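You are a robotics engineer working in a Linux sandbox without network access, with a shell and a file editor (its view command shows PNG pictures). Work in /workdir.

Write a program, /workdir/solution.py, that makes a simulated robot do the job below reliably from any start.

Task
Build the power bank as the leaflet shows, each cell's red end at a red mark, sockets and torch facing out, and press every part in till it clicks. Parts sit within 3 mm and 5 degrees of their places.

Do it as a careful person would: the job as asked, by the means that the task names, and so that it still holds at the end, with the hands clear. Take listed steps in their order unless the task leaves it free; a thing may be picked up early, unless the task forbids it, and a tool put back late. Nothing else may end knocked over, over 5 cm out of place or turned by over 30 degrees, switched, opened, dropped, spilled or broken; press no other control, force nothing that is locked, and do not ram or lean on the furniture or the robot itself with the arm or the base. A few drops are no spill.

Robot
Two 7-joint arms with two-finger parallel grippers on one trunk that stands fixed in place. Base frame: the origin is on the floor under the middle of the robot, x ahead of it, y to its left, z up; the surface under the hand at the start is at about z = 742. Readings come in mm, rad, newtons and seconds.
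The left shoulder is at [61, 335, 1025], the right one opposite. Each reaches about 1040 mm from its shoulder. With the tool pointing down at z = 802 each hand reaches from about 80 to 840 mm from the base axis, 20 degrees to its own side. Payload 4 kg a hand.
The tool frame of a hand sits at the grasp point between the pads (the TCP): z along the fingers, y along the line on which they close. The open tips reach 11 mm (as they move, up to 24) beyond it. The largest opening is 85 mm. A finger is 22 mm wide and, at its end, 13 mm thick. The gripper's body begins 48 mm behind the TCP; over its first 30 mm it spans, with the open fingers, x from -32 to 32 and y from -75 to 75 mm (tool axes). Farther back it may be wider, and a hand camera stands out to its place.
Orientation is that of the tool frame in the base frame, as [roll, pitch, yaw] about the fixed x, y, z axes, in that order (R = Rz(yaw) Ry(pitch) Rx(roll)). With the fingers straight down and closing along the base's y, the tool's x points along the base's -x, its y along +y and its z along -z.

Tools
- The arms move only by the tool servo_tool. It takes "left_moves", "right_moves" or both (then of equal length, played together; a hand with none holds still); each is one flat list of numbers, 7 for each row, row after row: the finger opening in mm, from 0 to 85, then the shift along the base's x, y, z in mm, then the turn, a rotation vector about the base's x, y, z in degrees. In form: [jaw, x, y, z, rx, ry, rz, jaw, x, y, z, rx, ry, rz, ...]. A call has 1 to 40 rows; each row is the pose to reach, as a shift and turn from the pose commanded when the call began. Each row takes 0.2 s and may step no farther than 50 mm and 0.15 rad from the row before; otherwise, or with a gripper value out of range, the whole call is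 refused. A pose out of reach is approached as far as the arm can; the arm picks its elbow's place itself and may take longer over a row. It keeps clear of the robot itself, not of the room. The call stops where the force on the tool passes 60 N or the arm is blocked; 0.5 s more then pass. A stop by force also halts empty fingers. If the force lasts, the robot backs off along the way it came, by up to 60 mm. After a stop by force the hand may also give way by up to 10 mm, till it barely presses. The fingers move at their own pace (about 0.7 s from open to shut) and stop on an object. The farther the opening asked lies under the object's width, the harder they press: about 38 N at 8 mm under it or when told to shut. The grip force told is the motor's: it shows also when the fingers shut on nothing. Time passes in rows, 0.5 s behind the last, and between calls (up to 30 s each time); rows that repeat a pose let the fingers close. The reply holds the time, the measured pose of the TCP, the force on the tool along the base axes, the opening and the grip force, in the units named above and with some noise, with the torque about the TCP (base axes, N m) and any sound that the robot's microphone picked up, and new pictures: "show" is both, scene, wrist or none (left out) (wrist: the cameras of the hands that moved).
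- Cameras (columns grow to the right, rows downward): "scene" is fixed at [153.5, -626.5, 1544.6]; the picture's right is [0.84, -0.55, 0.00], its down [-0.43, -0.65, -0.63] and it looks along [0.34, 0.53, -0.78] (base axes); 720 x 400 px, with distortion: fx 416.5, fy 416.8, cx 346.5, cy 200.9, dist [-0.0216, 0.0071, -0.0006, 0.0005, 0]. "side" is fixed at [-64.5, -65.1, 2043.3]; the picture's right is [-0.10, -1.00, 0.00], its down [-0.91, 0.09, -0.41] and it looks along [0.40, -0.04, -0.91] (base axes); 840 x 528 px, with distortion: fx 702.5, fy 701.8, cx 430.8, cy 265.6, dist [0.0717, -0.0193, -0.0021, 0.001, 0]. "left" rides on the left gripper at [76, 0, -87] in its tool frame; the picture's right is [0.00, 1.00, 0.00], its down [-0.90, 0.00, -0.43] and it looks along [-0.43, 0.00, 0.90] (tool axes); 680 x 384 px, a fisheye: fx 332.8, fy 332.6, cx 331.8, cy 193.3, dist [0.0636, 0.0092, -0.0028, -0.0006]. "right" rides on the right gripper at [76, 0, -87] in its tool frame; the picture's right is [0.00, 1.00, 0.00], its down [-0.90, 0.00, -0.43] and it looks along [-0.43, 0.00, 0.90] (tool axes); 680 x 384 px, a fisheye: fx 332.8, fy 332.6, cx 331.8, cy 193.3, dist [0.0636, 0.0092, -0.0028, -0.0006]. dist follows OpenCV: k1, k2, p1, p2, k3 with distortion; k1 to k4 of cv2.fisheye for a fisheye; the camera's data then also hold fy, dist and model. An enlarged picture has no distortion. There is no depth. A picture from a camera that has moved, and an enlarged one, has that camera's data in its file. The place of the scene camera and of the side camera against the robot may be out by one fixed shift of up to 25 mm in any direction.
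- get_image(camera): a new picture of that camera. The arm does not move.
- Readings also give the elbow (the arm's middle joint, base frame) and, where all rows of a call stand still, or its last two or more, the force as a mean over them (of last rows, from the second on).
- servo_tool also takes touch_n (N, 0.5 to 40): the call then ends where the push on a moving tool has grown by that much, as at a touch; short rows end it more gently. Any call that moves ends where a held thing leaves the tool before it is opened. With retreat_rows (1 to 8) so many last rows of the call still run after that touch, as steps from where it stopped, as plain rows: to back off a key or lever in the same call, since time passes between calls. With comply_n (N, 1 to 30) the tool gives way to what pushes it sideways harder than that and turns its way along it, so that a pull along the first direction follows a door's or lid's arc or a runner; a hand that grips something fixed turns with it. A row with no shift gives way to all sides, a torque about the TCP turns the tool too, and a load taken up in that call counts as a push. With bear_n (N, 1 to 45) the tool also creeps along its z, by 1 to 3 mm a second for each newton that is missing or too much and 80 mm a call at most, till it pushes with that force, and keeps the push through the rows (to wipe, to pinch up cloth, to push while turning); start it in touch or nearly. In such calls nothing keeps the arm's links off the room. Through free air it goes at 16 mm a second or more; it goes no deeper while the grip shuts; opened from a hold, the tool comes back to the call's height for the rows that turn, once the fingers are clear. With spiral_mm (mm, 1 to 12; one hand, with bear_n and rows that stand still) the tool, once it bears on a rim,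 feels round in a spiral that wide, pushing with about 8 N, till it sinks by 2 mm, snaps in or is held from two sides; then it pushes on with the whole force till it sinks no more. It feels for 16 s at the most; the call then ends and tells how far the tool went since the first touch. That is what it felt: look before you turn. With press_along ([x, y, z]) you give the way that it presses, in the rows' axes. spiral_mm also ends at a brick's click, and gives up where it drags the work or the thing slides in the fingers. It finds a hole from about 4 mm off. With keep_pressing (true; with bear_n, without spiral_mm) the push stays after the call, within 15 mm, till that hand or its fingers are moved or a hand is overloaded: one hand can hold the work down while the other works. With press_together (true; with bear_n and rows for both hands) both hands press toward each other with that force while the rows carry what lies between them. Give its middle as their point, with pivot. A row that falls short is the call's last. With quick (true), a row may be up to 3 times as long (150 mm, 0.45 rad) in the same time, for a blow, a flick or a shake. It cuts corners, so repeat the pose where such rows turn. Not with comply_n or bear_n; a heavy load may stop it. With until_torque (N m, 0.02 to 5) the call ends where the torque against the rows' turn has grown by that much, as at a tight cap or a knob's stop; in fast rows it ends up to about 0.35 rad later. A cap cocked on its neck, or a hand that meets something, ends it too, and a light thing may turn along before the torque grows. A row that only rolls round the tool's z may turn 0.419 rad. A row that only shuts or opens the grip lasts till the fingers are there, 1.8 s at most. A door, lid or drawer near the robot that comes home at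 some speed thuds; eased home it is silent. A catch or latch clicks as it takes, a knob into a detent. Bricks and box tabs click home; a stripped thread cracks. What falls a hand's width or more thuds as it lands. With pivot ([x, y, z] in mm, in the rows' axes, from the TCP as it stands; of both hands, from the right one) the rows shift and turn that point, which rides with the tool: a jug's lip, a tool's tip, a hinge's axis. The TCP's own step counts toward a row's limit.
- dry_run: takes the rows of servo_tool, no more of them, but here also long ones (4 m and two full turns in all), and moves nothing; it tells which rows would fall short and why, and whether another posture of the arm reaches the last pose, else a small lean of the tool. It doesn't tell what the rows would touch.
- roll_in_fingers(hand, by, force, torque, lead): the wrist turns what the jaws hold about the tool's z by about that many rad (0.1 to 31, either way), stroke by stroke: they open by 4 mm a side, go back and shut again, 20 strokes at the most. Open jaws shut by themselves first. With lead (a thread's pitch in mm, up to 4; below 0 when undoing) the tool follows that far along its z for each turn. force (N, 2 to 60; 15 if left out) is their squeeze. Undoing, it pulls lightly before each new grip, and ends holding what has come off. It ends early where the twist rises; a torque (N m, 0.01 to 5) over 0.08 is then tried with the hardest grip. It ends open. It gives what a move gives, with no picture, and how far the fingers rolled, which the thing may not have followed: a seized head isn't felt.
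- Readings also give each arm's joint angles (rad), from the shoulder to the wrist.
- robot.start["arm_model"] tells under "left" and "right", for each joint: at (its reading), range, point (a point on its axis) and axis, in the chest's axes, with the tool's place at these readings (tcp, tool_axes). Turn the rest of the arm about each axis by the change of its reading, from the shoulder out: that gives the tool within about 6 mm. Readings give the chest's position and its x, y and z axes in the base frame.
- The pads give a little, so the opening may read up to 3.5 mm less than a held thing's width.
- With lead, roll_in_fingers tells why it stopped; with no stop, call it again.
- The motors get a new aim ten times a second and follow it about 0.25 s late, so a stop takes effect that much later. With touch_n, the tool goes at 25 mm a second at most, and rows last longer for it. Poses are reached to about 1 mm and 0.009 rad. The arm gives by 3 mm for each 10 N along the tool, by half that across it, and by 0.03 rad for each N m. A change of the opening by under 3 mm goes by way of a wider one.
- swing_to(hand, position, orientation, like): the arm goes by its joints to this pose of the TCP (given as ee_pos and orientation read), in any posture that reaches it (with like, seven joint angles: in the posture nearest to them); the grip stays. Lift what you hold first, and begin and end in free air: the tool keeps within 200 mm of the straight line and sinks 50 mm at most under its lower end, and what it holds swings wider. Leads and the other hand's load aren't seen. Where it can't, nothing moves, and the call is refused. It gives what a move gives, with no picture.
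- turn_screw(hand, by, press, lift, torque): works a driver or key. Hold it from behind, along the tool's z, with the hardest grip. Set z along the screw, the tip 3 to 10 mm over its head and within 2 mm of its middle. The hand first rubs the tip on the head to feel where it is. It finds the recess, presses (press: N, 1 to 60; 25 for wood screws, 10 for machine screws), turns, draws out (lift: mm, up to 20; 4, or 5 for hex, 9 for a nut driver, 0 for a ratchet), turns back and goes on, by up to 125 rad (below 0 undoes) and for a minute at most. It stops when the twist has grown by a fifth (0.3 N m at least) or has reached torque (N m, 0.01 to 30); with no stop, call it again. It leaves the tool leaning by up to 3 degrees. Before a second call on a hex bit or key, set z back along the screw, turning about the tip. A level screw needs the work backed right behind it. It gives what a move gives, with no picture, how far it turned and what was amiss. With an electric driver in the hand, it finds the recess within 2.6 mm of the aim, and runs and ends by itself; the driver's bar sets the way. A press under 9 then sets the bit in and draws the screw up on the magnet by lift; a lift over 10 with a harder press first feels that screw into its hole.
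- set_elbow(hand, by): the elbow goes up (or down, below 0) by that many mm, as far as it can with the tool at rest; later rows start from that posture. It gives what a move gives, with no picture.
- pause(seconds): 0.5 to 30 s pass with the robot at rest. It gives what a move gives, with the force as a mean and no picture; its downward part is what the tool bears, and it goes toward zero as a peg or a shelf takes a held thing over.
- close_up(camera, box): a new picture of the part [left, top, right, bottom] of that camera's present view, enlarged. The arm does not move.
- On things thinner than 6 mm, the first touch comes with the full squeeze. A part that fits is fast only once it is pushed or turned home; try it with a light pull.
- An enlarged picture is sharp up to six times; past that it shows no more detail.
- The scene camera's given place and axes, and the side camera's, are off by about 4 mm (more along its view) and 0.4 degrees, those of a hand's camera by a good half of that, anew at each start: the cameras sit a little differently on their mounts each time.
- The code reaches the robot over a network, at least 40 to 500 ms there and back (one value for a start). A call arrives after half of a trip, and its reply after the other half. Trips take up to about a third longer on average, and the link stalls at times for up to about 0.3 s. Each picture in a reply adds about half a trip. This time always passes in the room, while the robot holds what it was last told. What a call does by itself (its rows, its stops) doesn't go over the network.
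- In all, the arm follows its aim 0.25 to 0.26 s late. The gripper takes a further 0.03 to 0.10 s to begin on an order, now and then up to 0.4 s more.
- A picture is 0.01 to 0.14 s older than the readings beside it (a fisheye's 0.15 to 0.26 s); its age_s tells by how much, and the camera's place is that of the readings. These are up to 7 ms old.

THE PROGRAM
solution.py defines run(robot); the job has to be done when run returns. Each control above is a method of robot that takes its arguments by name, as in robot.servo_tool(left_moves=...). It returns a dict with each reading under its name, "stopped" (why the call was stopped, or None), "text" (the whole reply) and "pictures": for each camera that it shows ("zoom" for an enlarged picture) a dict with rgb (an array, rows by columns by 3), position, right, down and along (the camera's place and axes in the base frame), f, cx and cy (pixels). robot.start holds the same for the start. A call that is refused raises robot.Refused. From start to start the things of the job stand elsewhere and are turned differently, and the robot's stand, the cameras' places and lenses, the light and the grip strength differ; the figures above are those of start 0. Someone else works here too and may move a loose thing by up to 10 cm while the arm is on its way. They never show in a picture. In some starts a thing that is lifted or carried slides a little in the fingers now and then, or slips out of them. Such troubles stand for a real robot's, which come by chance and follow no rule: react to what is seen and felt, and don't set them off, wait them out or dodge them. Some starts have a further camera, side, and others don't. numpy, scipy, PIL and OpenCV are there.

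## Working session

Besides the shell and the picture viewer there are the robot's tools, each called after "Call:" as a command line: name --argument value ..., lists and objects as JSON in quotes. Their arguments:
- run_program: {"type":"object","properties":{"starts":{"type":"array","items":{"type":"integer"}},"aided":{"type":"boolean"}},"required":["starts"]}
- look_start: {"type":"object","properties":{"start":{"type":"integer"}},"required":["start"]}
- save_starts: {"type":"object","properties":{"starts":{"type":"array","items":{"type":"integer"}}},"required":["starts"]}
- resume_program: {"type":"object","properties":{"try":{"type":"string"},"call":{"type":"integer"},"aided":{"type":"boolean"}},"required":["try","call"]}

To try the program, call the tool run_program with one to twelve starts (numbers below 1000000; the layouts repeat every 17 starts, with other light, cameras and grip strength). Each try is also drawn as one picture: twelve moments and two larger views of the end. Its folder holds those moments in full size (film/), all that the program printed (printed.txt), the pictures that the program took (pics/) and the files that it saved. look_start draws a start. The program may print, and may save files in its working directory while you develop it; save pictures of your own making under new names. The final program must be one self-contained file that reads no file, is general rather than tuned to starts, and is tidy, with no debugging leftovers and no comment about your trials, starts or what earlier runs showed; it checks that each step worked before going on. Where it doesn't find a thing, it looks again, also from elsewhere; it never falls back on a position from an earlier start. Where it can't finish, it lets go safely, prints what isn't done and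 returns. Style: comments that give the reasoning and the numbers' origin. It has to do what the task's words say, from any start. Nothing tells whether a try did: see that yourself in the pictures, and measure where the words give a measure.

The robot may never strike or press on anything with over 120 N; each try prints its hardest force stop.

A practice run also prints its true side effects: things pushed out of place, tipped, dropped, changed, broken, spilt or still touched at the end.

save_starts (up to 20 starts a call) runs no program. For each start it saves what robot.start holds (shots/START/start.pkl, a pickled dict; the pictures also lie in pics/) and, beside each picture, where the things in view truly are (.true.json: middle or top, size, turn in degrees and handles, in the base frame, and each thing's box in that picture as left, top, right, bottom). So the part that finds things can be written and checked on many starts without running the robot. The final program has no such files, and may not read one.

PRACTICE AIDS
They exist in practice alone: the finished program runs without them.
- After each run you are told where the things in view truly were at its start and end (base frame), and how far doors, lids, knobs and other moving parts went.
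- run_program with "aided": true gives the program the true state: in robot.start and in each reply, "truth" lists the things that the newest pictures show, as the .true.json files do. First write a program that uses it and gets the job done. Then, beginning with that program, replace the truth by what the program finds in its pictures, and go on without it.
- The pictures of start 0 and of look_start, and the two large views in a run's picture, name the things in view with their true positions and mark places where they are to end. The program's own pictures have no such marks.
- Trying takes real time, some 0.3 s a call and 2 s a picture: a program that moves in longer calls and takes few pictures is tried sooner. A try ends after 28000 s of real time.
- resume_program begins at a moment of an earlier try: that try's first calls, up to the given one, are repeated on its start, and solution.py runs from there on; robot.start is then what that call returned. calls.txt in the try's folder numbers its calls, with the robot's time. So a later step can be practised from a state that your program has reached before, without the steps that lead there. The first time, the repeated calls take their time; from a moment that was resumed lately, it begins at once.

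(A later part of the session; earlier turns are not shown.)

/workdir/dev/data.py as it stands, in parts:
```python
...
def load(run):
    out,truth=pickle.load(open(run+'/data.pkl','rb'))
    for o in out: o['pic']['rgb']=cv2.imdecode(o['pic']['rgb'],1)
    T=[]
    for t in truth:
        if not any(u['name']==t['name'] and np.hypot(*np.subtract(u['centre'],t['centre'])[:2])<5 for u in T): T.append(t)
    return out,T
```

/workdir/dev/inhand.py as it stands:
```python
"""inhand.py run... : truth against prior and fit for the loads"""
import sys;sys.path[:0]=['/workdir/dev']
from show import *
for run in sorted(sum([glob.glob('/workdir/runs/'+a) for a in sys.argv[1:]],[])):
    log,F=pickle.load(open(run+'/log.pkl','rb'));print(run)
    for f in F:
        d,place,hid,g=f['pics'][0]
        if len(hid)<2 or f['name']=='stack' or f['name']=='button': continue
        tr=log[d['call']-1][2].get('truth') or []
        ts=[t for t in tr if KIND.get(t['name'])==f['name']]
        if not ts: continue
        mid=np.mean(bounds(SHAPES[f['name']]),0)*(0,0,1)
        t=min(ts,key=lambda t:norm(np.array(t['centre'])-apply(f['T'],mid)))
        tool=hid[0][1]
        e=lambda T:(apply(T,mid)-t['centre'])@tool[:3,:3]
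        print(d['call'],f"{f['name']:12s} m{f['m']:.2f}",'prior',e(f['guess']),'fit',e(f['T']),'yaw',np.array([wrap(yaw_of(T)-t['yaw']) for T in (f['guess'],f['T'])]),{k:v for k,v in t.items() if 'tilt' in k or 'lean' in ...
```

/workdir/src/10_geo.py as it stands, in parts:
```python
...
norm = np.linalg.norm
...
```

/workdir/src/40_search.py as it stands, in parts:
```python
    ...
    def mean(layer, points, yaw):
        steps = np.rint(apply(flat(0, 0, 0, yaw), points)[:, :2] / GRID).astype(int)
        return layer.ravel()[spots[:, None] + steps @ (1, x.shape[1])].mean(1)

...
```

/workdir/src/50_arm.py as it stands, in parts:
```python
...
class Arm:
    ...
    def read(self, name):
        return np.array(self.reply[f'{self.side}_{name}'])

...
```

Call:
run_program --starts '[120,121,123,124,125,126,127,128,129,130,131,132]' --aided true

```text
start 120: the program ran to its end; ended at 870 s after 513 calls; force stops 0; side effects: none; picture: runs/017_start120/film.png
truly, at the start (base frame, mm): blue bottom shell middle [339.0, -65.0, 751.0], turned -90.0 degrees; green cell middle [301.0, 210.0, 755.0], turned 1.0 degrees; green cell middle [327.0, 355.0, 749.0], turned 20.0 degrees; green cell middle [463.0, 221.0, 758.0], turned -129.0 degrees; green cell middle [566.0, 197.0, 751.0], turned -43.0 degrees; grey cell deck middle [452.0, -62.0, 756.0], turned -88.0 degrees; green cell middle [309.0, 50.0, 751.0], turned -11.0 degrees; green cell middle [380.0, 120.0, 755.0], turned -90.0 degrees; green cell middle [437.0, 92.0, 757.0], turned 69.0 degrees; green cell middle [579.0, 109.0, 751.0], turned 5.0 degrees; white board deck middle [558.0, 3.0, 751.0], turned 88.0 degrees; green charger board middle [414.0, -253.0, 747.0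], turned 138.0 degrees; black socket block middle [564.0, -348.0, 747.0], turned 161.0 degrees; yellow torch middle [533.0, -133.0, 748.0], turned -99.0 degrees; charge display middle [320.0, -192.0, 747.0], turned -83.0 degrees; blue top shell middle [455.0, -400.0, 752.0], turned -130.0 degrees
truly, at the end (base frame, mm): blue bottom shell middle [331.0, -68.0, 751.0], turned -88.0 degrees; green cell middle [321.0, -104.0, 776.0], turned -89.0 degrees; green cell middle [341.0, -33.0, 776.0], turned -88.0 degrees; green cell middle [318.0, -33.0, 776.0], turned -88.0 degrees; green cell middle [343.0, -104.0, 754.0], turned -88.0 degrees; grey cell deck middle [331.0, -68.0, 768.0], turned -88.0 degrees; green cell middle [320.0, -104.0, 754.0], turned -88.0 degrees; green cell middle [341.0, -33.0, 754.0], turned -89.0 degrees; green cell middle [319.0, -33.0, 754.0], turned -89.0 degrees; green cell middle [343.0, -103.0, 776.0], turned -88.0 degrees; white board deck middle [331.0, -68.0, 786.0], turned -88.0 degrees; green charger board middle [408.0, -174.0, 746.0], turned -142.0 degrees; black socket block middle [564.0, -348.0, 747.0], turned 161.0 degrees; yellow torch middle [533.0, -133.0, 748.0], turned -99.0 degrees; charge display middle [320.0, -192.0, 747.0], turned -83.0 degrees; blue top shell middle [455.0, -400.0, 752.0], turned -130.0 degrees
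Again: the part slipped out of the fingers
Again: no board is to be seen
s)
    ~~~~~~~~~^^^^^^^^^^^^^^^^^^^^^^^^^^^^^^^^^^^^^^^^^^^^^^^^^^^^^^^^^^^^^^^^^^^^^^^^^^^^
  File "solution.py", line 492, in call
    self.reply = getattr(self.robot, control)(**arguments)
                 ~~~~~~~~~~~~~~~~~~~~~~~~~~~~^^^^^^^^^^^^^
  File "solution.py", line 1274, in call
    r = f(**k); _S['n'] += 1; _S['clock'] = r.get('clock', _S['clock'])
    return self._answer()
           ~~~~~~~~~~~~^^
Refused: 89.2 is not a number from 0 to 85

start 121: the program ran to its end; ended at 1060 s after 574 calls; force stops 0; side effects: none; picture: runs/017_start121/film.png
truly, at the start (base frame, mm): blue bottom shell middle [347.0, -56.0, 751.0], turned 88.0 degrees; green cell middle [373.0, 185.0, 755.0], turned -89.0 degrees; green cell middle [423.0, 185.0, 755.0], turned 91.0 degrees; green cell middle [350.0, 319.0, 749.0], turned 129.0 degrees; green cell middle [529.0, 245.0, 754.0], turned 47.0 degrees; grey cell deck middle [466.0, -86.0, 756.0], turned 90.0 degrees; green cell middle [375.0, 95.0, 755.0], turned -89.0 degrees; green cell middle [425.0, 96.0, 755.0], turned -89.0 degrees; green cell middle [514.0, 11.0, 751.0], turned 22.0 degrees; green cell middle [641.0, 169.0, 751.0], turned -24.0 degrees; white board deck middle [603.0, 27.0, 751.0], turned -91.0 degrees; green charger board middle [600.0, -198.0, 747.0], turned 47.0 degrees; black socket block middle [404.0, -75.0, 747.0], turned 15.0 degrees; yellow torch middle [467.0, -200.0, 748.0], turned 99.0 degrees; charge display middle [364.0, -299.0, 747.0], turned -122.0 degrees; blue top shell middle [514.0, -299.0, 752.0], turned 14.0 degrees
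truly, at the end (base frame, mm): blue bottom shell middle [353.0, -66.0, 751.0], turned 93.0 degrees; green cell middle [365.0, -101.0, 776.0], turned 93.0 degrees; green cell middle [362.0, -30.0, 776.0], turned 94.0 degrees; green cell middle [339.0, -31.0, 776.0], turned 93.0 degrees; green cell middle [340.0, -31.0, 754.0], turned 93.0 degrees; grey cell deck middle [352.0, -66.0, 768.0], turned 93.0 degrees; green cell middle [344.0, -102.0, 754.0], turned 92.0 degrees; green cell middle [362.0, -30.0, 754.0], turned 93.0 degrees; green cell middle [366.0, -101.0, 754.0], turned 93.0 degrees; green cell middle [343.0, -102.0, 776.0], turned 94.0 degrees; white board deck middle [352.0, -66.0, 785.0], turned 93.0 degrees; green charger board middle [352.0, -66.0, 794.0], turned 93.0 degrees; black socket block middle [437.0, -71.0, 747.0], turned 17.0 degrees; yellow torch middle [467.0, -200.0, 748.0], turned 99.0 degrees; charge display middle [364.0, -299.0, 747.0], turned -122.0 degrees; blue top shell middle [514.0, -299.0, 752.0], turned 14.0 degrees
Again: the cell is not where it was
Again: the cell is not where it was
Again: the fingers did not close on the board
Again: the right arm did not reach its goal
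Again: the right arm did not reach its goal
Again: the left arm did not reach its goal
Again: the left arm did not reach its goal
Again: the left arm did not reach its goal
Again: the right arm did not reach its goal
Again: the right arm did not reach its goal
Not done, as the socket block could not be put in: socket block, torch, display, top shell, button

start 123: the program ran to its end; ended at 1291 s after 651 calls; force stops 0; side effects: none; picture: runs/017_start123/film.png
truly, at the start (base frame, mm): blue bottom shell middle [251.0, -150.0, 751.0], turned -81.0 degrees; green cell middle [241.0, 236.0, 753.0], turned 134.0 degrees; green cell middle [371.0, 404.0, 749.0], turned 138.0 degrees; green cell middle [394.0, 275.0, 755.0], turned 84.0 degrees; green cell middle [465.0, 312.0, 755.0], turned 163.0 degrees; grey cell deck middle [421.0, -7.0, 756.0], turned -92.0 degrees; green cell middle [259.0, 152.0, 755.0], turned -117.0 degrees; green cell middle [335.0, 191.0, 755.0], turned -96.0 degrees; green cell middle [384.0, 185.0, 755.0], turned -96.0 degrees; green cell middle [417.0, 128.0, 754.0], turned -91.0 degrees; white board deck middle [527.0, 11.0, 751.0], turned -87.0 degrees; green charger board middle [328.0, -319.0, 747.0], turned 103.0 degrees; black socket block middle [467.0, -388.0, 745.0], turned 113.0 degrees; yellow torch middle [325.0, -126.0, 748.0], turned 40.0 degrees; charge display middle [345.0, -18.0, 747.0], turned 59.0 degrees; blue top shell middle [437.0, -209.0, 752.0], turned 65.0 degrees
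truly, at the end (base frame, mm): blue bottom shell middle [246.0, -154.0, 751.0], turned -80.0 degrees; green cell middle [263.0, -187.0, 776.0], turned -81.0 degrees; green cell middle [251.0, -117.0, 776.0], turned -79.0 degrees; green cell middle [229.0, -121.0, 776.0], turned -80.0 degrees; green cell middle [241.0, -191.0, 776.0], turned -79.0 degrees; grey cell deck middle [246.0, -154.0, 768.0], turned -80.0 degrees; green cell middle [263.0, -187.0, 754.0], turned -79.0 degrees; green cell middle [251.0, -117.0, 754.0], turned -81.0 degrees; green cell middle [229.0, -121.0, 754.0], turned -80.0 degrees; green cell middle [241.0, -191.0, 754.0], turned -80.0 degrees; white board deck middle [246.0, -154.0, 786.0], turned -80.0 degrees; green charger board middle [363.0, -218.0, 746.0], turned -80.0 degrees; black socket block middle [467.0, -388.0, 745.0], turned 113.0 degrees; yellow torch middle [325.0, -126.0, 748.0], turned 40.0 degrees; charge display middle [345.0, -18.0, 747.0], turned 59.0 degrees; blue top shell middle [437.0, -209.0, 752.0], turned 65.0 degrees
Again: the cell is not where it was
Again: the fingers met something beside the cell
Again: the part slipped out of the fingers
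Again: no board is to be seen
Again: no board is to be seen
s)
    ~~~~~~~~~^^^^^^^^^^^^^^^^^^^^^^^^^^^^^^^^^^^^^^^^^^^^^^^^^^^^^^^^^^^^^^^^^^^^^^^^^^^^
  File "solution.py", line 492, in call
    self.reply = getattr(self.robot, control)(**arguments)
                 ~~~~~~~~~~~~~~~~~~~~~~~~~~~~^^^^^^^^^^^^^
  File "solution.py", line 1274, in call
    r = f(**k); _S['n'] += 1; _S['clock'] = r.get('clock', _S['clock'])
    return self._answer()
           ~~~~~~~~~~~~^^
Refused: 89.2 is not a number from 0 to 85

start 124: the program ran to its end; ended at 1110 s after 610 calls; force stops 0; side effects: none; picture: runs/017_start124/film.png
truly, at the start (base frame, mm): blue bottom shell middle [282.0, -20.0, 751.0], turned -99.0 degrees; green cell middle [255.0, 251.0, 756.0], turned 153.0 degrees; green cell middle [309.0, 363.0, 749.0], turned -10.0 degrees; green cell middle [358.0, 311.0, 755.0], turned -85.0 degrees; green cell middle [302.0, 409.0, 749.0], turned -145.0 degrees; grey cell deck middle [425.0, -63.0, 756.0], turned 84.0 degrees; green cell middle [280.0, 170.0, 755.0], turned -90.0 degrees; green cell middle [330.0, 170.0, 755.0], turned -90.0 degrees; green cell middle [380.0, 170.0, 755.0], turned -90.0 degrees; green cell middle [530.0, 97.0, 751.0], turned 178.0 degrees; white board deck middle [524.0, -10.0, 751.0], turned -98.0 degrees; green charger board middle [276.0, -187.0, 747.0], turned 15.0 degrees; black socket block middle [494.0, -391.0, 745.0], turned 52.0 degrees; yellow torch middle [412.0, -163.0, 748.0], turned -88.0 degrees; charge display middle [358.0, -334.0, 747.0], turned -20.0 degrees; blue top shell middle [484.0, -294.0, 752.0], turned -33.0 degrees
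truly, at the end (base frame, mm): blue bottom shell middle [274.0, -18.0, 751.0], turned -98.0 degrees; green cell middle [280.0, -55.0, 776.0], turned -97.0 degrees; green cell middle [290.0, 16.0, 776.0], turned -97.0 degrees; green cell middle [280.0, -55.0, 754.0], turned -97.0 degrees; green cell middle [268.0, 19.0, 776.0], turned -99.0 degrees; grey cell deck middle [274.0, -18.0, 768.0], turned -98.0 degrees; green cell middle [258.0, -51.0, 754.0], turned -98.0 degrees; green cell middle [268.0, 19.0, 754.0], turned -98.0 degrees; green cell middle [290.0, 16.0, 754.0], turned -98.0 degrees; green cell middle [258.0, -51.0, 776.0], turned -98.0 degrees; white board deck middle [274.0, -18.0, 786.0], turned -98.0 degrees; green charger board middle [274.0, -18.0, 794.0], turned -98.0 degrees; black socket block middle [282.0, 41.0, 794.0], turned -98.0 degrees; yellow torch middle [265.0, -77.0, 795.0], turned -98.0 degrees; charge display middle [271.0, -36.0, 799.0], turned -98.0 degrees; blue top shell middle [274.0, -18.0, 799.0], turned -98.0 degrees
The power bank is built.

start 125: the program ran to its end; ended at 1131 s after 650 calls; force stops 0; side effects: none; picture: runs/017_start125/film.png
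truly, at the start (base frame, mm): blue bottom shell middle [298.0, 47.0, 751.0], turned -95.0 degrees; green cell middle [324.0, 475.0, 749.0], turned -66.0 degrees; green cell middle [380.0, 392.0, 755.0], turned 90.0 degrees; green cell middle [436.0, 402.0, 755.0], turned 70.0 degrees; green cell middle [599.0, 399.0, 751.0], turned -142.0 degrees; grey cell deck middle [468.0, 129.0, 756.0], turned -80.0 degrees; green cell middle [282.0, 281.0, 753.0], turned -157.0 degrees; green cell middle [380.0, 270.0, 755.0], turned -90.0 degrees; green cell middle [432.0, 288.0, 757.0], turned 119.0 degrees; green cell middle [480.0, 270.0, 755.0], turned 90.0 degrees; white board deck middle [571.0, 195.0, 751.0], turned -96.0 degrees; green charger board middle [381.0, 156.0, 747.0], turned -102.0 degrees; black socket block middle [511.0, -50.0, 747.0], turned 13.0 degrees; yellow torch middle [384.0, 1.0, 748.0], turned -103.0 degrees; charge display middle [355.0, -76.0, 747.0], turned -166.0 degrees; blue top shell middle [431.0, -188.0, 752.0], turned 121.0 degrees
truly, at the end (base frame, mm): blue bottom shell middle [292.0, 46.0, 751.0], turned -96.0 degrees; green cell middle [307.0, 80.0, 776.0], turned -97.0 degrees; green cell middle [299.0, 9.0, 754.0], turned -96.0 degrees; green cell middle [285.0, 82.0, 776.0], turned -96.0 degrees; green cell middle [277.0, 12.0, 776.0], turned -96.0 degrees; grey cell deck middle [292.0, 46.0, 768.0], turned -96.0 degrees; green cell middle [299.0, 9.0, 776.0], turned -96.0 degrees; green cell middle [277.0, 12.0, 754.0], turned -96.0 degrees; green cell middle [285.0, 82.0, 754.0], turned -96.0 degrees; green cell middle [307.0, 80.0, 754.0], turned -95.0 degrees; white board deck middle [292.0, 46.0, 786.0], turned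 -97.0 degrees; green charger board middle [292.0, 46.0, 794.0], turned -97.0 degrees; black socket block middle [299.0, 104.0, 794.0], turned -97.0 degrees; yellow torch middle [285.0, -14.0, 795.0], turned -96.0 degrees; charge display middle [290.0, 28.0, 799.0], turned -97.0 degrees; blue top shell middle [292.0, 46.0, 799.0], turned -96.0 degrees
The power bank is built.

start 126: the program ran to its end; ended at 1270 s after 662 calls; force stops 0; side effects: none; picture: runs/017_start126/film.png
truly, at the start (base frame, mm): blue bottom shell middle [320.0, -58.0, 751.0], turned -94.0 degrees; green cell middle [253.0, 221.0, 751.0], turned -48.0 degrees; green cell middle [393.0, 235.0, 755.0], turned 86.0 degrees; green cell middle [443.0, 232.0, 755.0], turned 86.0 degrees; green cell middle [461.0, 188.0, 755.0], turned -7.0 degrees; grey cell deck middle [405.0, -165.0, 756.0], turned 85.0 degrees; green cell middle [225.0, -58.0, 751.0], turned 134.0 degrees; green cell middle [371.0, 165.0, 757.0], turned -52.0 degrees; green cell middle [334.0, 64.0, 751.0], turned -1.0 degrees; green cell middle [519.0, 84.0, 751.0], turned -170.0 degrees; white board deck middle [521.0, -77.0, 751.0], turned -97.0 degrees; green charger board middle [378.0, -305.0, 747.0], turned -154.0 degrees; black socket block middle [301.0, -428.0, 745.0], turned 116.0 degrees; yellow torch middle [392.0, -43.0, 748.0], turned 103.0 degrees; charge display middle [315.0, -219.0, 747.0], turned 157.0 degrees; blue top shell middle [505.0, -298.0, 752.0], turned -95.0 degrees
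truly, at the end (base frame, mm): blue bottom shell middle [311.0, -55.0, 751.0], turned -95.0 degrees; green cell middle [319.0, -91.0, 776.0], turned -95.0 degrees; green cell middle [319.0, -91.0, 754.0], turned -96.0 degrees; green cell middle [297.0, -89.0, 776.0], turned -95.0 degrees; green cell middle [297.0, -89.0, 754.0], turned -95.0 degrees; grey cell deck middle [311.0, -55.0, 768.0], turned -95.0 degrees; green cell middle [325.0, -20.0, 754.0], turned -96.0 degrees; green cell middle [303.0, -18.0, 776.0], turned -95.0 degrees; green cell middle [303.0, -18.0, 754.0], turned -95.0 degrees; green cell middle [325.0, -20.0, 776.0], turned -95.0 degrees; white board deck middle [311.0, -55.0, 786.0], turned -95.0 degrees; green charger board middle [311.0, -55.0, 794.0], turned -95.0 degrees; black socket block middle [316.0, 4.0, 794.0], turned -97.0 degrees; yellow torch middle [306.0, -114.0, 795.0], turned -93.0 degrees; charge display middle [310.0, -73.0, 799.0], turned -95.0 degrees; blue top shell middle [311.0, -55.0, 799.0], turned -95.0 degrees
Again: the cell is not where it was
Again: the fingers did not close on the board
Again: the fingers met something beside the button
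The power bank is built.

start 127: the program ran to its end; ended at 901 s after 527 calls; force stops 0; side effects: none; picture: runs/017_start127/film.png
truly, at the start (base frame, mm): blue bottom shell middle [260.0, 45.0, 751.0], turned -100.0 degrees; green cell middle [234.0, 424.0, 749.0], turned 72.0 degrees; green cell middle [312.0, 302.0, 755.0], turned 85.0 degrees; green cell middle [380.0, 421.0, 749.0], turned -7.0 degrees; green cell middle [546.0, 410.0, 750.0], turned 54.0 degrees; grey cell deck middle [396.0, 50.0, 756.0], turned -97.0 degrees; green cell middle [255.0, 217.0, 755.0], turned -95.0 degrees; green cell middle [304.0, 212.0, 755.0], turned -95.0 degrees; green cell middle [356.0, 240.0, 757.0], turned 122.0 degrees; green cell middle [536.0, 227.0, 751.0], turned -125.0 degrees; white board deck middle [520.0, 76.0, 751.0], turned -94.0 degrees; green charger board middle [264.0, -115.0, 747.0], turned -30.0 degrees; black socket block middle [276.0, -218.0, 747.0], turned -81.0 degrees; yellow torch middle [432.0, -73.0, 748.0], turned -120.0 degrees; charge display middle [385.0, -148.0, 747.0], turned 162.0 degrees; blue top shell middle [507.0, -146.0, 752.0], turned -91.0 degrees
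truly, at the end (base frame, mm): blue bottom shell middle [254.0, 46.0, 751.0], turned -102.0 degrees; green cell middle [258.0, 9.0, 776.0], turned -103.0 degrees; green cell middle [236.0, 14.0, 754.0], turned -102.0 degrees; green cell middle [258.0, 9.0, 754.0], turned -102.0 degrees; green cell middle [236.0, 14.0, 776.0], turned -102.0 degrees; grey cell deck middle [254.0, 46.0, 768.0], turned -102.0 degrees; green cell middle [272.0, 79.0, 776.0], turned -102.0 degrees; green cell middle [250.0, 83.0, 754.0], turned -102.0 degrees; green cell middle [272.0, 79.0, 754.0], turned -102.0 degrees; green cell middle [250.0, 83.0, 776.0], turned -102.0 degrees; white board deck middle [254.0, 46.0, 786.0], turned -102.0 degrees; green charger board middle [269.0, 33.0, 796.0], turned -87.0 degrees; black socket block middle [276.0, -218.0, 747.0], turned -81.0 degrees; yellow torch middle [432.0, -73.0, 748.0], turned -120.0 degrees; charge display middle [385.0, -148.0, 747.0], turned 162.0 degrees; blue top shell middle [507.0, -146.0, 752.0], turned -91.0 degrees
Again: the part slipped out of the fingers
Again: no board is to be seen
s)
    ~~~~~~~~~^^^^^^^^^^^^^^^^^^^^^^^^^^^^^^^^^^^^^^^^^^^^^^^^^^^^^^^^^^^^^^^^^^^^^^^^^^^^
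  File "solution.py", line 492, in call
    self.reply = getattr(self.robot, control)(**arguments)
                 ~~~~~~~~~~~~~~~~~~~~~~~~~~~~^^^^^^^^^^^^^
  File "solution.py", line 1274, in call
    r = f(**k); _S['n'] += 1; _S['clock'] = r.get('clock', _S['clock'])
    return self._answer()
           ~~~~~~~~~~~~^^
Refused: 89.1 is not a number from 0 to 85

start 128: the program ran to its end; ended at 1339 s after 749 calls; force stops 0; side effects: none; picture: runs/017_start128/film.png
truly, at the start (base frame, mm): blue bottom shell middle [356.0, -22.0, 751.0], turned -72.0 degrees; green cell middle [291.0, 313.0, 755.0], turned 94.0 degrees; green cell middle [344.0, 273.0, 757.0], turned 61.0 degrees; green cell middle [416.0, 284.0, 755.0], turned 93.0 degrees; green cell middle [590.0, 232.0, 751.0], turned 169.0 degrees; grey cell deck middle [554.0, -102.0, 756.0], turned -155.0 degrees; green cell middle [282.0, 107.0, 751.0], turned -166.0 degrees; green cell middle [371.0, 191.0, 755.0], turned -87.0 degrees; green cell middle [421.0, 194.0, 755.0], turned -87.0 degrees; green cell middle [438.0, 69.0, 751.0], turned 80.0 degrees; white board deck middle [586.0, 66.0, 751.0], turned -62.0 degrees; green charger board middle [346.0, -395.0, 745.0], turned -18.0 degrees; black socket block middle [563.0, -217.0, 747.0], turned -172.0 degrees; yellow torch middle [373.0, -215.0, 748.0], turned -5.0 degrees; charge display middle [457.0, -6.0, 747.0], turned 145.0 degrees; blue top shell middle [536.0, -335.0, 752.0], turned -150.0 degrees
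truly, at the end (base frame, mm): blue bottom shell middle [350.0, -25.0, 751.0], turned -73.0 degrees; green cell middle [329.0, 5.0, 776.0], turned -73.0 degrees; green cell middle [371.0, -56.0, 754.0], turned -72.0 degrees; green cell middle [350.0, -63.0, 754.0], turned -73.0 degrees; green cell middle [371.0, -56.0, 776.0], turned -72.0 degrees; grey cell deck middle [350.0, -25.0, 768.0], turned -73.0 degrees; green cell middle [351.0, 12.0, 754.0], turned -73.0 degrees; green cell middle [350.0, -62.0, 776.0], turned -73.0 degrees; green cell middle [351.0, 12.0, 776.0], turned -74.0 degrees; green cell middle [329.0, 5.0, 754.0], turned -74.0 degrees; white board deck middle [350.0, -25.0, 786.0], turned -73.0 degrees; green charger board middle [350.0, -25.0, 794.0], turned -73.0 degrees; black socket block middle [333.0, 31.0, 794.0], turned -73.0 degrees; yellow torch middle [368.0, -83.0, 795.0], turned -73.0 degrees; charge display middle [356.0, -43.0, 799.0], turned -72.0 degrees; blue top shell middle [350.0, -25.0, 799.0], turned -73.0 degrees
Again: the part slipped out of the fingers
Again: the cell is not where it was
Again: the part slipped out of the fingers
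Again: the fingers met something beside the cell
Again: the fingers met something beside the cell
Again: the fingers met something beside the cell
Again: the fingers met something beside the cell
Again: the cell is not where it was
Again: the part slipped out of the fingers
Again: the torch is not where it was
The power bank is built.

start 129: the program ran to its end; ended at 1265 s after 648 calls; force stops 0; side effects: none; picture: runs/017_start129/film.png
truly, at the start (base frame, mm): blue bottom shell middle [326.0, 0.0, 751.0], turned -94.0 degrees; green cell middle [229.0, 314.0, 751.0], turned 91.0 degrees; green cell middle [330.0, 260.0, 755.0], turned 90.0 degrees; green cell middle [402.0, 286.0, 755.0], turned 84.0 degrees; green cell middle [491.0, 230.0, 751.0], turned -39.0 degrees; grey cell deck middle [407.0, 3.0, 756.0], turned -89.0 degrees; green cell middle [241.0, 18.0, 751.0], turned -11.0 degrees; green cell middle [305.0, 96.0, 751.0], turned 155.0 degrees; green cell middle [380.0, 170.0, 755.0], turned -90.0 degrees; green cell middle [430.0, 170.0, 755.0], turned 90.0 degrees; white board deck middle [538.0, 49.0, 751.0], turned -91.0 degrees; green charger board middle [315.0, -257.0, 747.0], turned 138.0 degrees; black socket block middle [462.0, -392.0, 745.0], turned 125.0 degrees; yellow torch middle [299.0, -144.0, 748.0], turned 17.0 degrees; charge display middle [299.0, -342.0, 747.0], turned -137.0 degrees; blue top shell middle [512.0, -184.0, 752.0], turned -102.0 degrees
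truly, at the end (base frame, mm): blue bottom shell middle [321.0, 2.0, 751.0], turned -96.0 degrees; green cell middle [329.0, -34.0, 776.0], turned -95.0 degrees; green cell middle [314.0, 39.0, 776.0], turned -95.0 degrees; green cell middle [336.0, 37.0, 776.0], turned -96.0 degrees; grey cell deck middle [321.0, 2.0, 768.0], turned -96.0 degrees; green cell middle [314.0, 39.0, 754.0], turned -96.0 degrees; green cell middle [307.0, -32.0, 776.0], turned -96.0 degrees; green cell middle [336.0, 37.0, 754.0], turned -95.0 degrees; green cell middle [307.0, -32.0, 754.0], turned -96.0 degrees; white board deck middle [321.0, 2.0, 786.0], turned -96.0 degrees; green charger board middle [321.0, 2.0, 794.0], turned -96.0 degrees; black socket block middle [327.0, 61.0, 794.0], turned -96.0 degrees; yellow torch middle [315.0, -57.0, 795.0], turned -96.0 degrees; charge display middle [319.0, -15.0, 799.0], turned -96.0 degrees; blue top shell middle [321.0, 2.0, 799.0], turned -96.0 degrees; orange button middle [324.0, 32.0, 809.0], turned -110.0 degrees
Again: the fingers met something beside the cell
The power bank is built.

start 130: the program ran to its end; ended at 1388 s after 776 calls; force stops 0; side effects: none; picture: runs/017_start130/film.png
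truly, at the start (base frame, mm): blue bottom shell middle [392.0, 18.0, 751.0], turned 159.0 degrees; green cell middle [354.0, 315.0, 755.0], turned -15.0 degrees; green cell middle [428.0, 267.0, 755.0], turned 87.0 degrees; green cell middle [496.0, 274.0, 757.0], turned 120.0 degrees; green cell middle [625.0, 149.0, 751.0], turned -154.0 degrees; grey cell deck middle [510.0, -10.0, 756.0], turned -90.0 degrees; green cell middle [343.0, 163.0, 755.0], turned -133.0 degrees; green cell middle [415.0, 188.0, 758.0], turned -110.0 degrees; green cell middle [474.0, 175.0, 755.0], turned -93.0 degrees; green cell middle [585.0, 123.0, 751.0], turned 110.0 degrees; white board deck middle [620.0, -117.0, 751.0], turned 96.0 degrees; green charger board middle [370.0, -116.0, 747.0], turned -90.0 degrees; black socket block middle [656.0, 49.0, 747.0], turned 63.0 degrees; yellow torch middle [376.0, -287.0, 748.0], turned 86.0 degrees; charge display middle [353.0, -427.0, 745.0], turned -68.0 degrees; blue top shell middle [458.0, -283.0, 752.0], turned 68.0 degrees
truly, at the end (base frame, mm): blue bottom shell middle [396.0, 26.0, 751.0], turned 160.0 degrees; green cell middle [359.0, 28.0, 776.0], turned 161.0 degrees; green cell middle [433.0, 24.0, 776.0], turned 160.0 degrees; green cell middle [359.0, 27.0, 754.0], turned 161.0 degrees; green cell middle [425.0, 3.0, 776.0], turned 160.0 degrees; grey cell deck middle [396.0, 26.0, 768.0], turned 160.0 degrees; green cell middle [433.0, 24.0, 754.0], turned 159.0 degrees; green cell middle [366.0, 48.0, 754.0], turned 160.0 degrees; green cell middle [425.0, 3.0, 754.0], turned 159.0 degrees; green cell middle [366.0, 49.0, 776.0], turned 160.0 degrees; white board deck middle [396.0, 26.0, 786.0],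 turned 160.0 degrees; green charger board middle [396.0, 26.0, 794.0], turned 160.0 degrees; black socket block middle [451.0, 6.0, 794.0], turned 159.0 degrees; yellow torch middle [340.0, 46.0, 795.0], turned 159.0 degrees; charge display middle [353.0, -427.0, 745.0], turned -68.0 degrees; blue top shell middle [458.0, -283.0, 752.0], turned 68.0 degrees
Again: the cell is not where it was
Again: no display is to be seen
Again: no display is to be seen
Again: no display is to be seen
s)
    ~~~~~~~~~^^^^^^^^^^^^^^^^^^^^^^^^^^^^^^^^^^^^^^^^^^^^^^^^^^^^^^^^^^^^^^^^^^^^^^^^^^^^
  File "solution.py", line 492, in call
    self.reply = getattr(self.robot, control)(**arguments)
                 ~~~~~~~~~~~~~~~~~~~~~~~~~~~~^^^^^^^^^^^^^
  File "solution.py", line 1274, in call
    r = f(**k); _S['n'] += 1; _S['clock'] = r.get('clock', _S['clock'])
    return self._answer()
           ~~~~~~~~~~~~^^
Refused: 89.1 is not a number from 0 to 85

start 131: the program ran to its end; ended at 1174 s after 680 calls; force stops 0; side effects: none; picture: runs/017_start131/film.png
truly, at the start (base frame, mm): blue bottom shell middle [406.0, 23.0, 751.0], turned -75.0 degrees; green cell middle [397.0, 347.0, 755.0], turned 96.0 degrees; green cell middle [424.0, 363.0, 755.0], turned 85.0 degrees; green cell middle [473.0, 359.0, 755.0], turned 84.0 degrees; green cell middle [603.0, 253.0, 751.0], turned -88.0 degrees; grey cell deck middle [518.0, 73.0, 756.0], turned -98.0 degrees; green cell middle [375.0, 140.0, 751.0], turned -18.0 degrees; green cell middle [437.0, 230.0, 755.0], turned 78.0 degrees; green cell middle [465.0, 269.0, 755.0], turned -96.0 degrees; green cell middle [587.0, 215.0, 751.0], turned 108.0 degrees; white board deck middle [634.0,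 81.0, 751.0], turned -104.0 degrees; green charger board middle [562.0, -312.0, 747.0], turned -64.0 degrees; black socket block middle [443.0, -111.0, 747.0], turned 173.0 degrees; yellow torch middle [373.0, -184.0, 748.0], turned -64.0 degrees; charge display middle [389.0, -233.0, 747.0], turned -10.0 degrees; blue top shell middle [591.0, -179.0, 752.0], turned -54.0 degrees
truly, at the end (base frame, mm): blue bottom shell middle [399.0, 18.0, 751.0], turned -76.0 degrees; green cell middle [397.0, -19.0, 776.0], turned -76.0 degrees; green cell middle [401.0, 55.0, 776.0], turned -77.0 degrees; green cell middle [401.0, 55.0, 754.0], turned -77.0 degrees; green cell middle [379.0, 49.0, 776.0], turned -76.0 degrees; grey cell deck middle [399.0, 18.0, 768.0], turned -76.0 degrees; green cell middle [379.0, 49.0, 754.0], turned -76.0 degrees; green cell middle [397.0, -19.0, 754.0], turned -76.0 degrees; green cell middle [418.0, -14.0, 754.0], turned -75.0 degrees; green cell middle [418.0, -14.0, 776.0], turned -75.0 degrees; white board deck middle [399.0, 18.0, 786.0], turned -76.0 degrees; green charger board middle [402.0, 19.0, 796.0], turned -73.0 degrees; black socket block middle [443.0, -111.0, 747.0], turned 173.0 degrees; yellow torch middle [373.0, -184.0, 748.0], turned -64.0 degrees; charge display middle [389.0, -233.0, 747.0], turned -10.0 degrees; blue top shell middle [591.0, -179.0, 752.0], turned -54.0 degrees
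Again: the fingers met something beside the cell
Again: the cell is not where it was
Again: the cell is not where it was
Again: the cell is not where it was
Again: the part slipped out of the fingers
Again: no board is to be seen
Again: no board is to be seen
s)
    ~~~~~~~~~^^^^^^^^^^^^^^^^^^^^^^^^^^^^^^^^^^^^^^^^^^^^^^^^^^^^^^^^^^^^^^^^^^^^^^^^^^^^
  File "solution.py", line 492, in call
    self.reply = getattr(self.robot, control)(**arguments)
                 ~~~~~~~~~~~~~~~~~~~~~~~~~~~~^^^^^^^^^^^^^
  File "solution.py", line 1274, in call
    r = f(**k); _S['n'] += 1; _S['clock'] = r.get('clock', _S['clock'])
    return self._answer()
           ~~~~~~~~~~~~^^
Refused: 89.3 is not a number from 0 to 85

start 132: the program ran to its end; ended at 891 s after 432 calls; force stops 0; side effects: none; picture: runs/017_start132/film.png
truly, at the start (base frame, mm): blue bottom shell middle [324.0, -35.0, 751.0], turned 10.0 degrees; green cell middle [347.0, 275.0, 755.0], turned -85.0 degrees; green cell middle [397.0, 279.0, 755.0], turned 95.0 degrees; green cell middle [458.0, 285.0, 758.0], turned 26.0 degrees; green cell middle [606.0, 149.0, 751.0], turned -104.0 degrees; grey cell deck middle [445.0, -17.0, 756.0], turned -89.0 degrees; green cell middle [291.0, 186.0, 751.0], turned 90.0 degrees; green cell middle [384.0, 157.0, 755.0], turned 95.0 degrees; green cell middle [500.0, 215.0, 758.0], turned -16.0 degrees; green cell middle [513.0, 98.0, 751.0], turned 155.0 degrees; white board deck middle [595.0, 12.0, 751.0], turned -91.0 degrees; green charger board middle [482.0, -245.0, 747.0], turned 178.0 degrees; black socket block middle [371.0, -319.0, 747.0], turned -137.0 degrees; yellow torch middle [317.0, -138.0, 748.0], turned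 55.0 degrees; charge display middle [383.0, -372.0, 746.0], turned 136.0 degrees; blue top shell middle [541.0, -163.0, 752.0], turned -172.0 degrees
truly, at the end (base frame, mm): blue bottom shell middle [327.0, -37.0, 751.0], turned 8.0 degrees; green cell middle [347.0, 277.0, 755.0], turned -86.0 degrees; green cell middle [511.0, 400.0, 749.0], turned -98.0 degrees; green cell middle [293.0, -53.0, 776.0], turned 8.0 degrees; green cell middle [606.0, 149.0, 751.0], turned -104.0 degrees; grey cell deck middle [327.0, -37.0, 768.0], turned 8.0 degrees; green cell middle [363.0, -43.0, 754.0], turned 8.0 degrees; green cell middle [290.0, -31.0, 754.0], turned 8.0 degrees; green cell middle [360.0, -21.0, 754.0], turned 8.0 degrees; green cell middle [293.0, -53.0, 754.0], turned 8.0 degrees; white board deck middle [595.0, 12.0, 751.0], turned -91.0 degrees; green charger board middle [482.0, -245.0, 747.0], turned 178.0 degrees; black socket block middle [371.0, -319.0, 747.0], turned -137.0 degrees; yellow torch middle [317.0, -138.0, 748.0], turned 55.0 degrees; charge display middle [383.0, -372.0, 746.0], turned 136.0 degrees; blue top shell middle [541.0, -163.0, 752.0], turned -172.0 degrees
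Again: the bottom shell is not to be seen
Again: the bottom shell is not to be seen
Not done, as the part slipped out of the fingers: cell, cell, cell, white deck, board, socket block, torch, display, top shell, button
```

```bash
cd /workdir; cat > dev/slips.py <<'E'
import pickle,numpy as np,glob,sys
for run in sorted(sum([glob.glob('/workdir/runs/'+a) for a in sys.argv[1:]],[])):
    log,F=pickle.load(open(run+'/log.pkl','rb'));t0=None;tr=open(run+'/trace.txt').read().split('\n')
    for i,(n,k,r) in enumerate(log):
        if n!='servo_tool': continue
        s='left' if 'left_moves' in k else 'right';m=np.reshape(k[s+'_moves'],(-1,7))
        if len(m)==2 and not m.any(): t0=r['clock'];p0=np.array(r[s+'_ee_pos']);w=r[s+'_opening'];i0=i
        if r.get('stopped') and 'left the tool' in r['stopped']:
            kind=[l for l in tr if '=====' in l and int(l[1:].split()[0])<=i][-1].split('===== ')[1].split(' (')[0]
            print(run[-12:],i+1,kind,'w',w,'calls',i-i0,f"t {r['clock']-t0:.1f}",r['stopped'][8:18],len(m),'moved',(np.array(r[s+'_ee_pos'])-p0).round(),'op',r[s+'_opening'],r.get('heard'))
E
python3 dev/slips.py '01[67]*'; for s in 120 123 127 131; do awk '/===== board/,0' runs/017_start$s/trace.txt | grep -E "feel|grip|fit board|place" | head -9 | cut -c1-130; echo; done; tail -qn1 runs/017*/trace.txt
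```

```text
[412 726]    fit board m0.93 [ 414.17 -252.46  741.47] y137.6 t0.1 d [ 0.26 -0.1   0.44] [ 0.14 -0.03 -0.4 ] pic [411]
[417 730]    fit board m0.94 [ 414.28 -252.34  742.09] y137.6 t0.2 d [-0.   -0.16  0.62] [ 0.15  0.   -0.02] pic [416]
[417 730]    fit board m0.93 [ 414.33 -252.48  742.13] y137.6 t0.2 d [-0.13  0.07  0.05] [-0.08  0.14  0.01] pic [416, 411]
[419 734]    feel 3 free tool-goal [-1.33  0.97 -1.25] z 768.8 F [ 0.1 -0.1  0.3]
[420 737]    feel 2 touch tool-goal [-1.23  0.9   2.35] z 763.4 F [0.3 0.2 1.1]
[421 738]    grip 0 36.0 F [1.5 2.4 2.8]
[486 834]    fit board m0.65 [302.79 -91.15 745.17] y91.2 t2.4 d [ 2.95 -1.58  3.47] [ 2.36 -0.22  1.19] pic [485]
[486 834]    fit board m0.51 [302.73 -91.14 745.38] y-89.1 t2.4 d [-2.97  1.51  3.68] [-2.36  0.11  0.92] pic [485]
[501 855]    fit board m0.45 [304.44 -66.79 746.46] y-87.7 t3.0 d [3.65 1.22 4.76] [-2.97 -0.14  2.27] pic [500]

[453 939]    fit board m0.96 [ 327.46 -318.75  741.1 ] y102.8 t0.5 d [-0.21 -0.53  1.1 ] [0.28 0.37 0.04] pic [452]
[456 943]    fit board m0.95 [ 327.48 -319.07  741.59] y102.8 t0.2 d [-0.31  0.04  0.49] [0.35 0.23 0.02] pic [455]
[456 943]    fit board m0.95 [ 327.47 -318.96  741.51] y102.8 t0.1 d [ 0.11 -0.01 -0.08] [ 0.14  0.04 -0.01] pic [455, 452]
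[458 948]    feel 3 free tool-goal [-0.05  0.5  -0.23] z 769.2 F [-0.3  0.8  0.4]
[459 950]    feel 2 touch tool-goal [0.24 0.52 3.07] z 763.5 F [-0.5 -0.1  0.6]
[460 952]    grip 0 36.1 F [ 0.6 -0.3  5.5]
[471 980]    fit board m0.44 [ 215.24 -155.07  745.53] y100.0 t2.8 d [ 5.45 -0.19  3.83] [2.81 0.17 0.02] pic [470]
[471 980]    fit board m0.36 [ 215.73 -158.34  745.44] y-80.2 t2.8 d [-2.14  0.1   3.74] [-2.85  0.01 -0.16] pic [470]
[476 987]    fit board m0.40 [ 216.95 -142.64  746.57] y-80.2 t3.0 d [2.76 0.48 4.87] [-3.02  0.08 -0.17] pic [475]

[418 743]    fit board m0.92 [ 264.34 -115.52  740.94] y-29.9 t0.2 d [ 3.2  -0.7   2.04] [-0.03  0.15  0.3 ] pic [417]
[421 746]    fit board m0.92 [ 264.22 -115.4   741.51] y-29.9 t0.4 d [-0.17  0.05  0.58] [0.03 0.27 0.03] pic [420]
[421 746]    fit board m0.92 [ 264.17 -115.4   741.56] y-29.9 t0.5 d [-0.04 -0.02  0.05] [ 0.    0.08 -0.02] pic [420, 417]
[422 748]    feel 3 free tool-goal [ 0.51  0.11 -0.38] z 769.1 F [-0.5  0.8  0.4]
[423 751]    feel 2 touch tool-goal [0.75 0.04 2.92] z 763.4 F [ 0.1 -0.6  0.1]
[424 752]    grip 0 36.0 F [-1.6 -0.7  4.6]
[443 785]    fit board m0.16 [218.12  62.95 742.16] y-12.2 t0.2 d [-0.98  6.24  0.36] [-0.06  0.21 -2.23] pic [442]
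[443 785]    fit board m0.10 [215.79  62.53 741.78] y157.9 t0.0 d [ 3.2  -5.42 -0.02] [  0.03   0.02 -12.15] pic [442]
[471 825]    fit board m0.16 [227.96  34.9  741.32] y0.7 t0.2 d [ 4.51  2.73 -0.48] [-0.09 -0.17 -9.28] pic [470]

[483 874]    fit board m0.92 [ 561.83 -311.69  741.24] y-64.7 t0.6 d [-1.6   0.3   0.51] [0.29 0.22 0.09] pic [482]
[486 878]    fit board m0.92 [ 561.49 -311.74  741.37] y-64.6 t0.7 d [-0.11 -0.33  0.13] [0.28 0.19 0.04] pic [485]
[486 878]    fit board m0.92 [ 561.75 -311.81  741.02] y-64.6 t0.5 d [ 0.18  0.2  -0.35] [-0.03 -0.21  0.01] pic [485, 482]
[488 882]    feel 3 free tool-goal [-0.36 -0.39  0.06] z 769.0 F [-0.4 -0.1  0. ]
[489 884]    feel 2 touch tool-goal [ 0.28 -0.65  3.46] z 763.4 F [-0.5 -0.7 -0.2]
[490 886]    grip 0 36.0 F [-0.6  0.8  4. ]
[496 895]    fit board m0.77 [403.75  -3.4  835.49] y-77.4 t0.6 d [ 0.32 -0.43  0.28] [-0.04 -0.46 -1.19] pic [495]
[496 895] place
[500 901]    feel 3 free tool-goal [-0.87 -0.24 -0.91] z 817.5 F [ 0.3 -1.  -0.5]

[512 870] real 873 cpu 86
[574 1060] real 945 cpu 86
[650 1290] real 1062 cpu 105
[610 1110] real 1008 cpu 93
[650 1131] real 1007 cpu 99
[662 1270] real 1086 cpu 109
[526 901] real 878 cpu 93
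[749 1339] real 1188 cpu 111
[648 1265] real 1038 cpu 97
[775 1388] real 1193 cpu 113
[679 1174] real 1048 cpu 108
[432 891] real 858 cpu 92Traceback (most recent call last):
  File "/workdir/dev/slips.py", line 10, in <module>
    print(run[-12:],i+1,kind,'w',w,'calls',i-i0,f"t {r['clock']-t0:.1f}",r['stopped'][8:18],len(m),'moved',(np.array(r[s+'_ee_pos'])-p0).round(),'op',r[s+'_opening'],r.get('heard'))
                                 ^
NameError: name 'w' is not defined
```

```bash
cd /workdir; sed -i 's/not m.any()/abs(m).max()<1e-6/' dev/slips.py; python3 dev/slips.py '01[67]*'; awk '/===== board/,0' runs/017_start131/trace.txt | sed -n 14,24p | cut -c1-150; grep -B22 -m1 "did not close on the board" runs/017_start12[16]/trace.txt -h | grep -E "feel|grip" | cut -c1-120
```

```text
016_start105 341 cell w 18.8 calls 2 t 5.5 in row 17  40 moved [ -6. -76.  63.] op 0.0 None
016_start105 357 cell w 18.6 calls 2 t 6.3 in row 21  31 moved [ -60. -169.   63.] op 0.0 None
016_start105 459 cell w 18.1 calls 2 t 5.2 in row 15  19 moved [-185. -258.   70.] op 0.1 None
017_start120 423 board w 36.0 calls 2 t 6.1 in row 20  31 moved [-56. 109.  86.] op 0.0 None
017_start123 462 board w 36.1 calls 2 t 8.8 in row 31  40 moved [-69. 125.  91.] op 0.0 None
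017_start127 434 board w 36.0 calls 10 t 22.7 in row 1 ( 12 moved [-14. 143.  93.] op 0.1 None
017_start128 160 cell w 18.4 calls 2 t 3.9 in row 9 ( 11 moved [ -58. -130.   43.] op 0.2 None
017_start128 318 cell w 18.3 calls 2 t 5.3 in row 16  28 moved [-114. -120.   63.] op 0.0 None
017_start128 523 board w 36.1 calls 2 t 3.6 in row 8 ( 20 moved [-0. 52. 77.] op 0.3 None
017_start132 431 cell w 18.5 calls 50 t 105.5 in row 11  39 moved [105. 121. 184.] op 0.0 thud
[496 895]    fit board m0.77 [403.75  -3.4  835.49] y-77.4 t0.6 d [ 0.32 -0.43  0.28] [-0.04 -0.46 -1.19] pic [495]
[496 895] place
[499 900]    settle 0.7 n 2 [-0.17  0.46  0.39] [0.17 0.05 0.11]
[500 901]    feel 3 free tool-goal [-0.87 -0.24 -0.91] z 817.5 F [ 0.3 -1.  -0.5]
[510 914] TROUBLE in settle the part slipped out of the fingers
[510 914] recover
[514 919] pick
[514 919] find
[517 930]    tidy 1 [  59.   29.   36.   84.  -17.   72. -111.] [  53.   28.   26.   84.  -12.   71. -115.] [ 173. -153. 1387.]
[542 966]    go left [ 0.8  3.5 -1.7] [ 12.  17.  22. 100.  -8.  64. -77.] F [ 0.3  0.  -0.3]
[552 983]    go right [0.  3.5 0.2] [ 16.  11.  38. 109.  -8.  63. -65.] F [-0.1 -0.4 -1. ]
[418 770]    feel 3 free tool-goal [ 0.79  0.1  -0.01] z 805.1 F [ 0.4  0.1 -0.4]
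[424 780]    feel 9 touch tool-goal [-0.41 -0.2   6.99] z 798.6 F [0.1 1.1 0.3]
[425 781]    grip 59 58.4 F [-0.5 -0.2  0.8]
[439 812]    feel 3 free tool-goal [-0.98  0.37 -0.1 ] z 769.0 F [ 0.  -0.4  1.2]
[440 814]    feel 2 touch tool-goal [-0.34  0.37  3.4 ] z 763.5 F [ 0.4  0.4 -0.4]
[441 816]    grip 0 16.0 F [-2.   2.7  9.5]
[442 818]    grip 48 48.1 F [-0.1 -0.6  0.5]
[430 847]    feel 3 free tool-goal [ 0.12 -0.49 -0.03] z 805.1 F [ 0.1  0.5 -0.3]
[433 853]    feel 9 touch tool-goal [-0.48 -0.09  6.87] z 798.5 F [ 0.5 -0.5  1.1]
[434 855]    grip 58 58.2 F [ 0.  -0.3  0.4]
[446 881]    feel 3 free tool-goal [-0.41 -1.23  0.54] z 770.3 F [-0.2  0.   0. ]
[447 883]    feel 2 touch tool-goal [-0.02 -0.79  2.84] z 763.6 F [-0.4 -0.5  0.8]
[448 886]    grip 0 16.2 F [ 0.4 -0.5 12.4]
[449 888]    grip 48 48.0 F [ 0.3 -1.  -0.6]
```

```bash
cd /workdir; sed -i "s/f\['name'\]=='stack' or/f['name'] in ('stack','bottom shell') or/" dev/inhand.py; python3 dev/inhand.py '017*' > tmp/ih.txt; python3 - <<'E'
import re,numpy as np,collections
rows=collections.defaultdict(list)
for l in open('/workdir/tmp/ih.txt'):
    if l.startswith('/'): run=l.strip()[-3:];continue
    a=[np.array(x.split(),float) for x in re.findall(r'\[([^]]*)\]',l)];k=l.split(' m')[0].split(' ',1)[1].strip();m=float(l.split(' m')[1][:4])
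    rows[k].append(np.r_[m,a[0],a[1]])
    if np.linalg.norm(a[0]-(0,0,1))>2.6 or m<.62: print(run,l.strip())
np.set_printoptions(precision=2,suppress=True,linewidth=170)
for k,v in rows.items(): v=np.array(v);print(k,len(v),'min m',v[:,0].min(),'mean',v.mean(0),'sd',v.std(0)[1:])
E
```

```text
120 317 cell         m0.98 prior [-1.24  0.29  3.33] fit [-0.01  0.04  1.99] yaw [-0.09 -0.25] {'tilt': 163}
123 330 cell         m0.95 prior [-3.42 -0.12  5.51] fit [-1.27 -0.07  2.19] yaw [-0.3  -0.27] {'tilt': 10}
124 288 cell         m0.83 prior [-1.09  0.1   3.89] fit [-0.91  0.19  3.4 ] yaw [-0.1  -0.02] {'tilt': 2}
127 170 cell         m0.75 prior [ 1.67 -0.42 -1.91] fit [ 0.51 -1.    0.22] yaw [-0.3  -0.46] {'tilt': 3}
127 227 cell         m0.91 prior [-3.09  0.1   6.6 ] fit [-0.45 -0.28  1.82] yaw [-0.38 -0.31] {'tilt': 2}
127 334 cell         m0.79 prior [-0.99 -0.3   3.7 ] fit [-1.24 -0.88  2.92] yaw [0.3  0.16] {'tilt': 1}
127 363 cell         m0.69 prior [-0.11 -0.24  3.98] fit [-0.05 -0.73  1.75] yaw [0.33 0.01] {'tilt': 8}
128 633 torch        m0.53 prior [-0.52  0.16  2.23] fit [-1.27  0.05  3.28] yaw [0.28 0.33] {'tilt': 0}
131 171 cell         m0.83 prior [0.13 0.29 3.68] fit [-0.23 -0.88  3.28] yaw [-0.41 -1.08] {'tilt': 2}
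132 172 cell         m0.80 prior [ 0.86  0.3  -1.59] fit [0.08 0.37 1.15] yaw [0.49 0.25] {'tilt': 45}
cell 93 min m 0.69 mean [ 0.87  0.06  0.02  1.46 -0.22 -0.06  1.62] sd [0.88 0.29 1.29 0.55 0.6  0.77]
grey deck 12 min m 0.86 mean [ 0.95 -0.08  0.05  0.89  0.03 -0.07  0.87] sd [0.26 0.3  0.45 0.36 0.56 0.35]
white deck 11 min m 0.92 mean [ 0.95  0.5  -0.07  2.23  0.62 -0.21  2.33] sd [0.58 0.23 0.45 0.58 0.63 0.32]
board 8 min m 0.67 mean [ 0.77 -0.12  0.05  0.41 -0.19  0.06  0.38] sd [0.46 0.28 0.58 0.46 0.71 0.4 ]
socket block 6 min m 0.87 mean [ 0.96 -0.2   0.11  1.11 -0.85  0.05  2.09] sd [0.34 0.36 0.47 0.36 0.42 0.52]
torch 6 min m 0.53 mean [ 0.74 -0.42  0.13  2.08 -1.32 -0.02  3.03] sd [0.35 0.17 0.23 0.3  0.46 0.19]
display 5 min m 0.65 mean [ 0.73  0.07 -0.24  0.77  0.42 -0.42  0.48] sd [0.51 0.14 0.26 0.37 0.28 0.35]
top shell 5 min m 0.89 mean [ 0.95  0.01  0.03  0.9   0.36 -0.35  0.58] sd [0.39 0.19 0.42 0.31 0.57 0.41]
```

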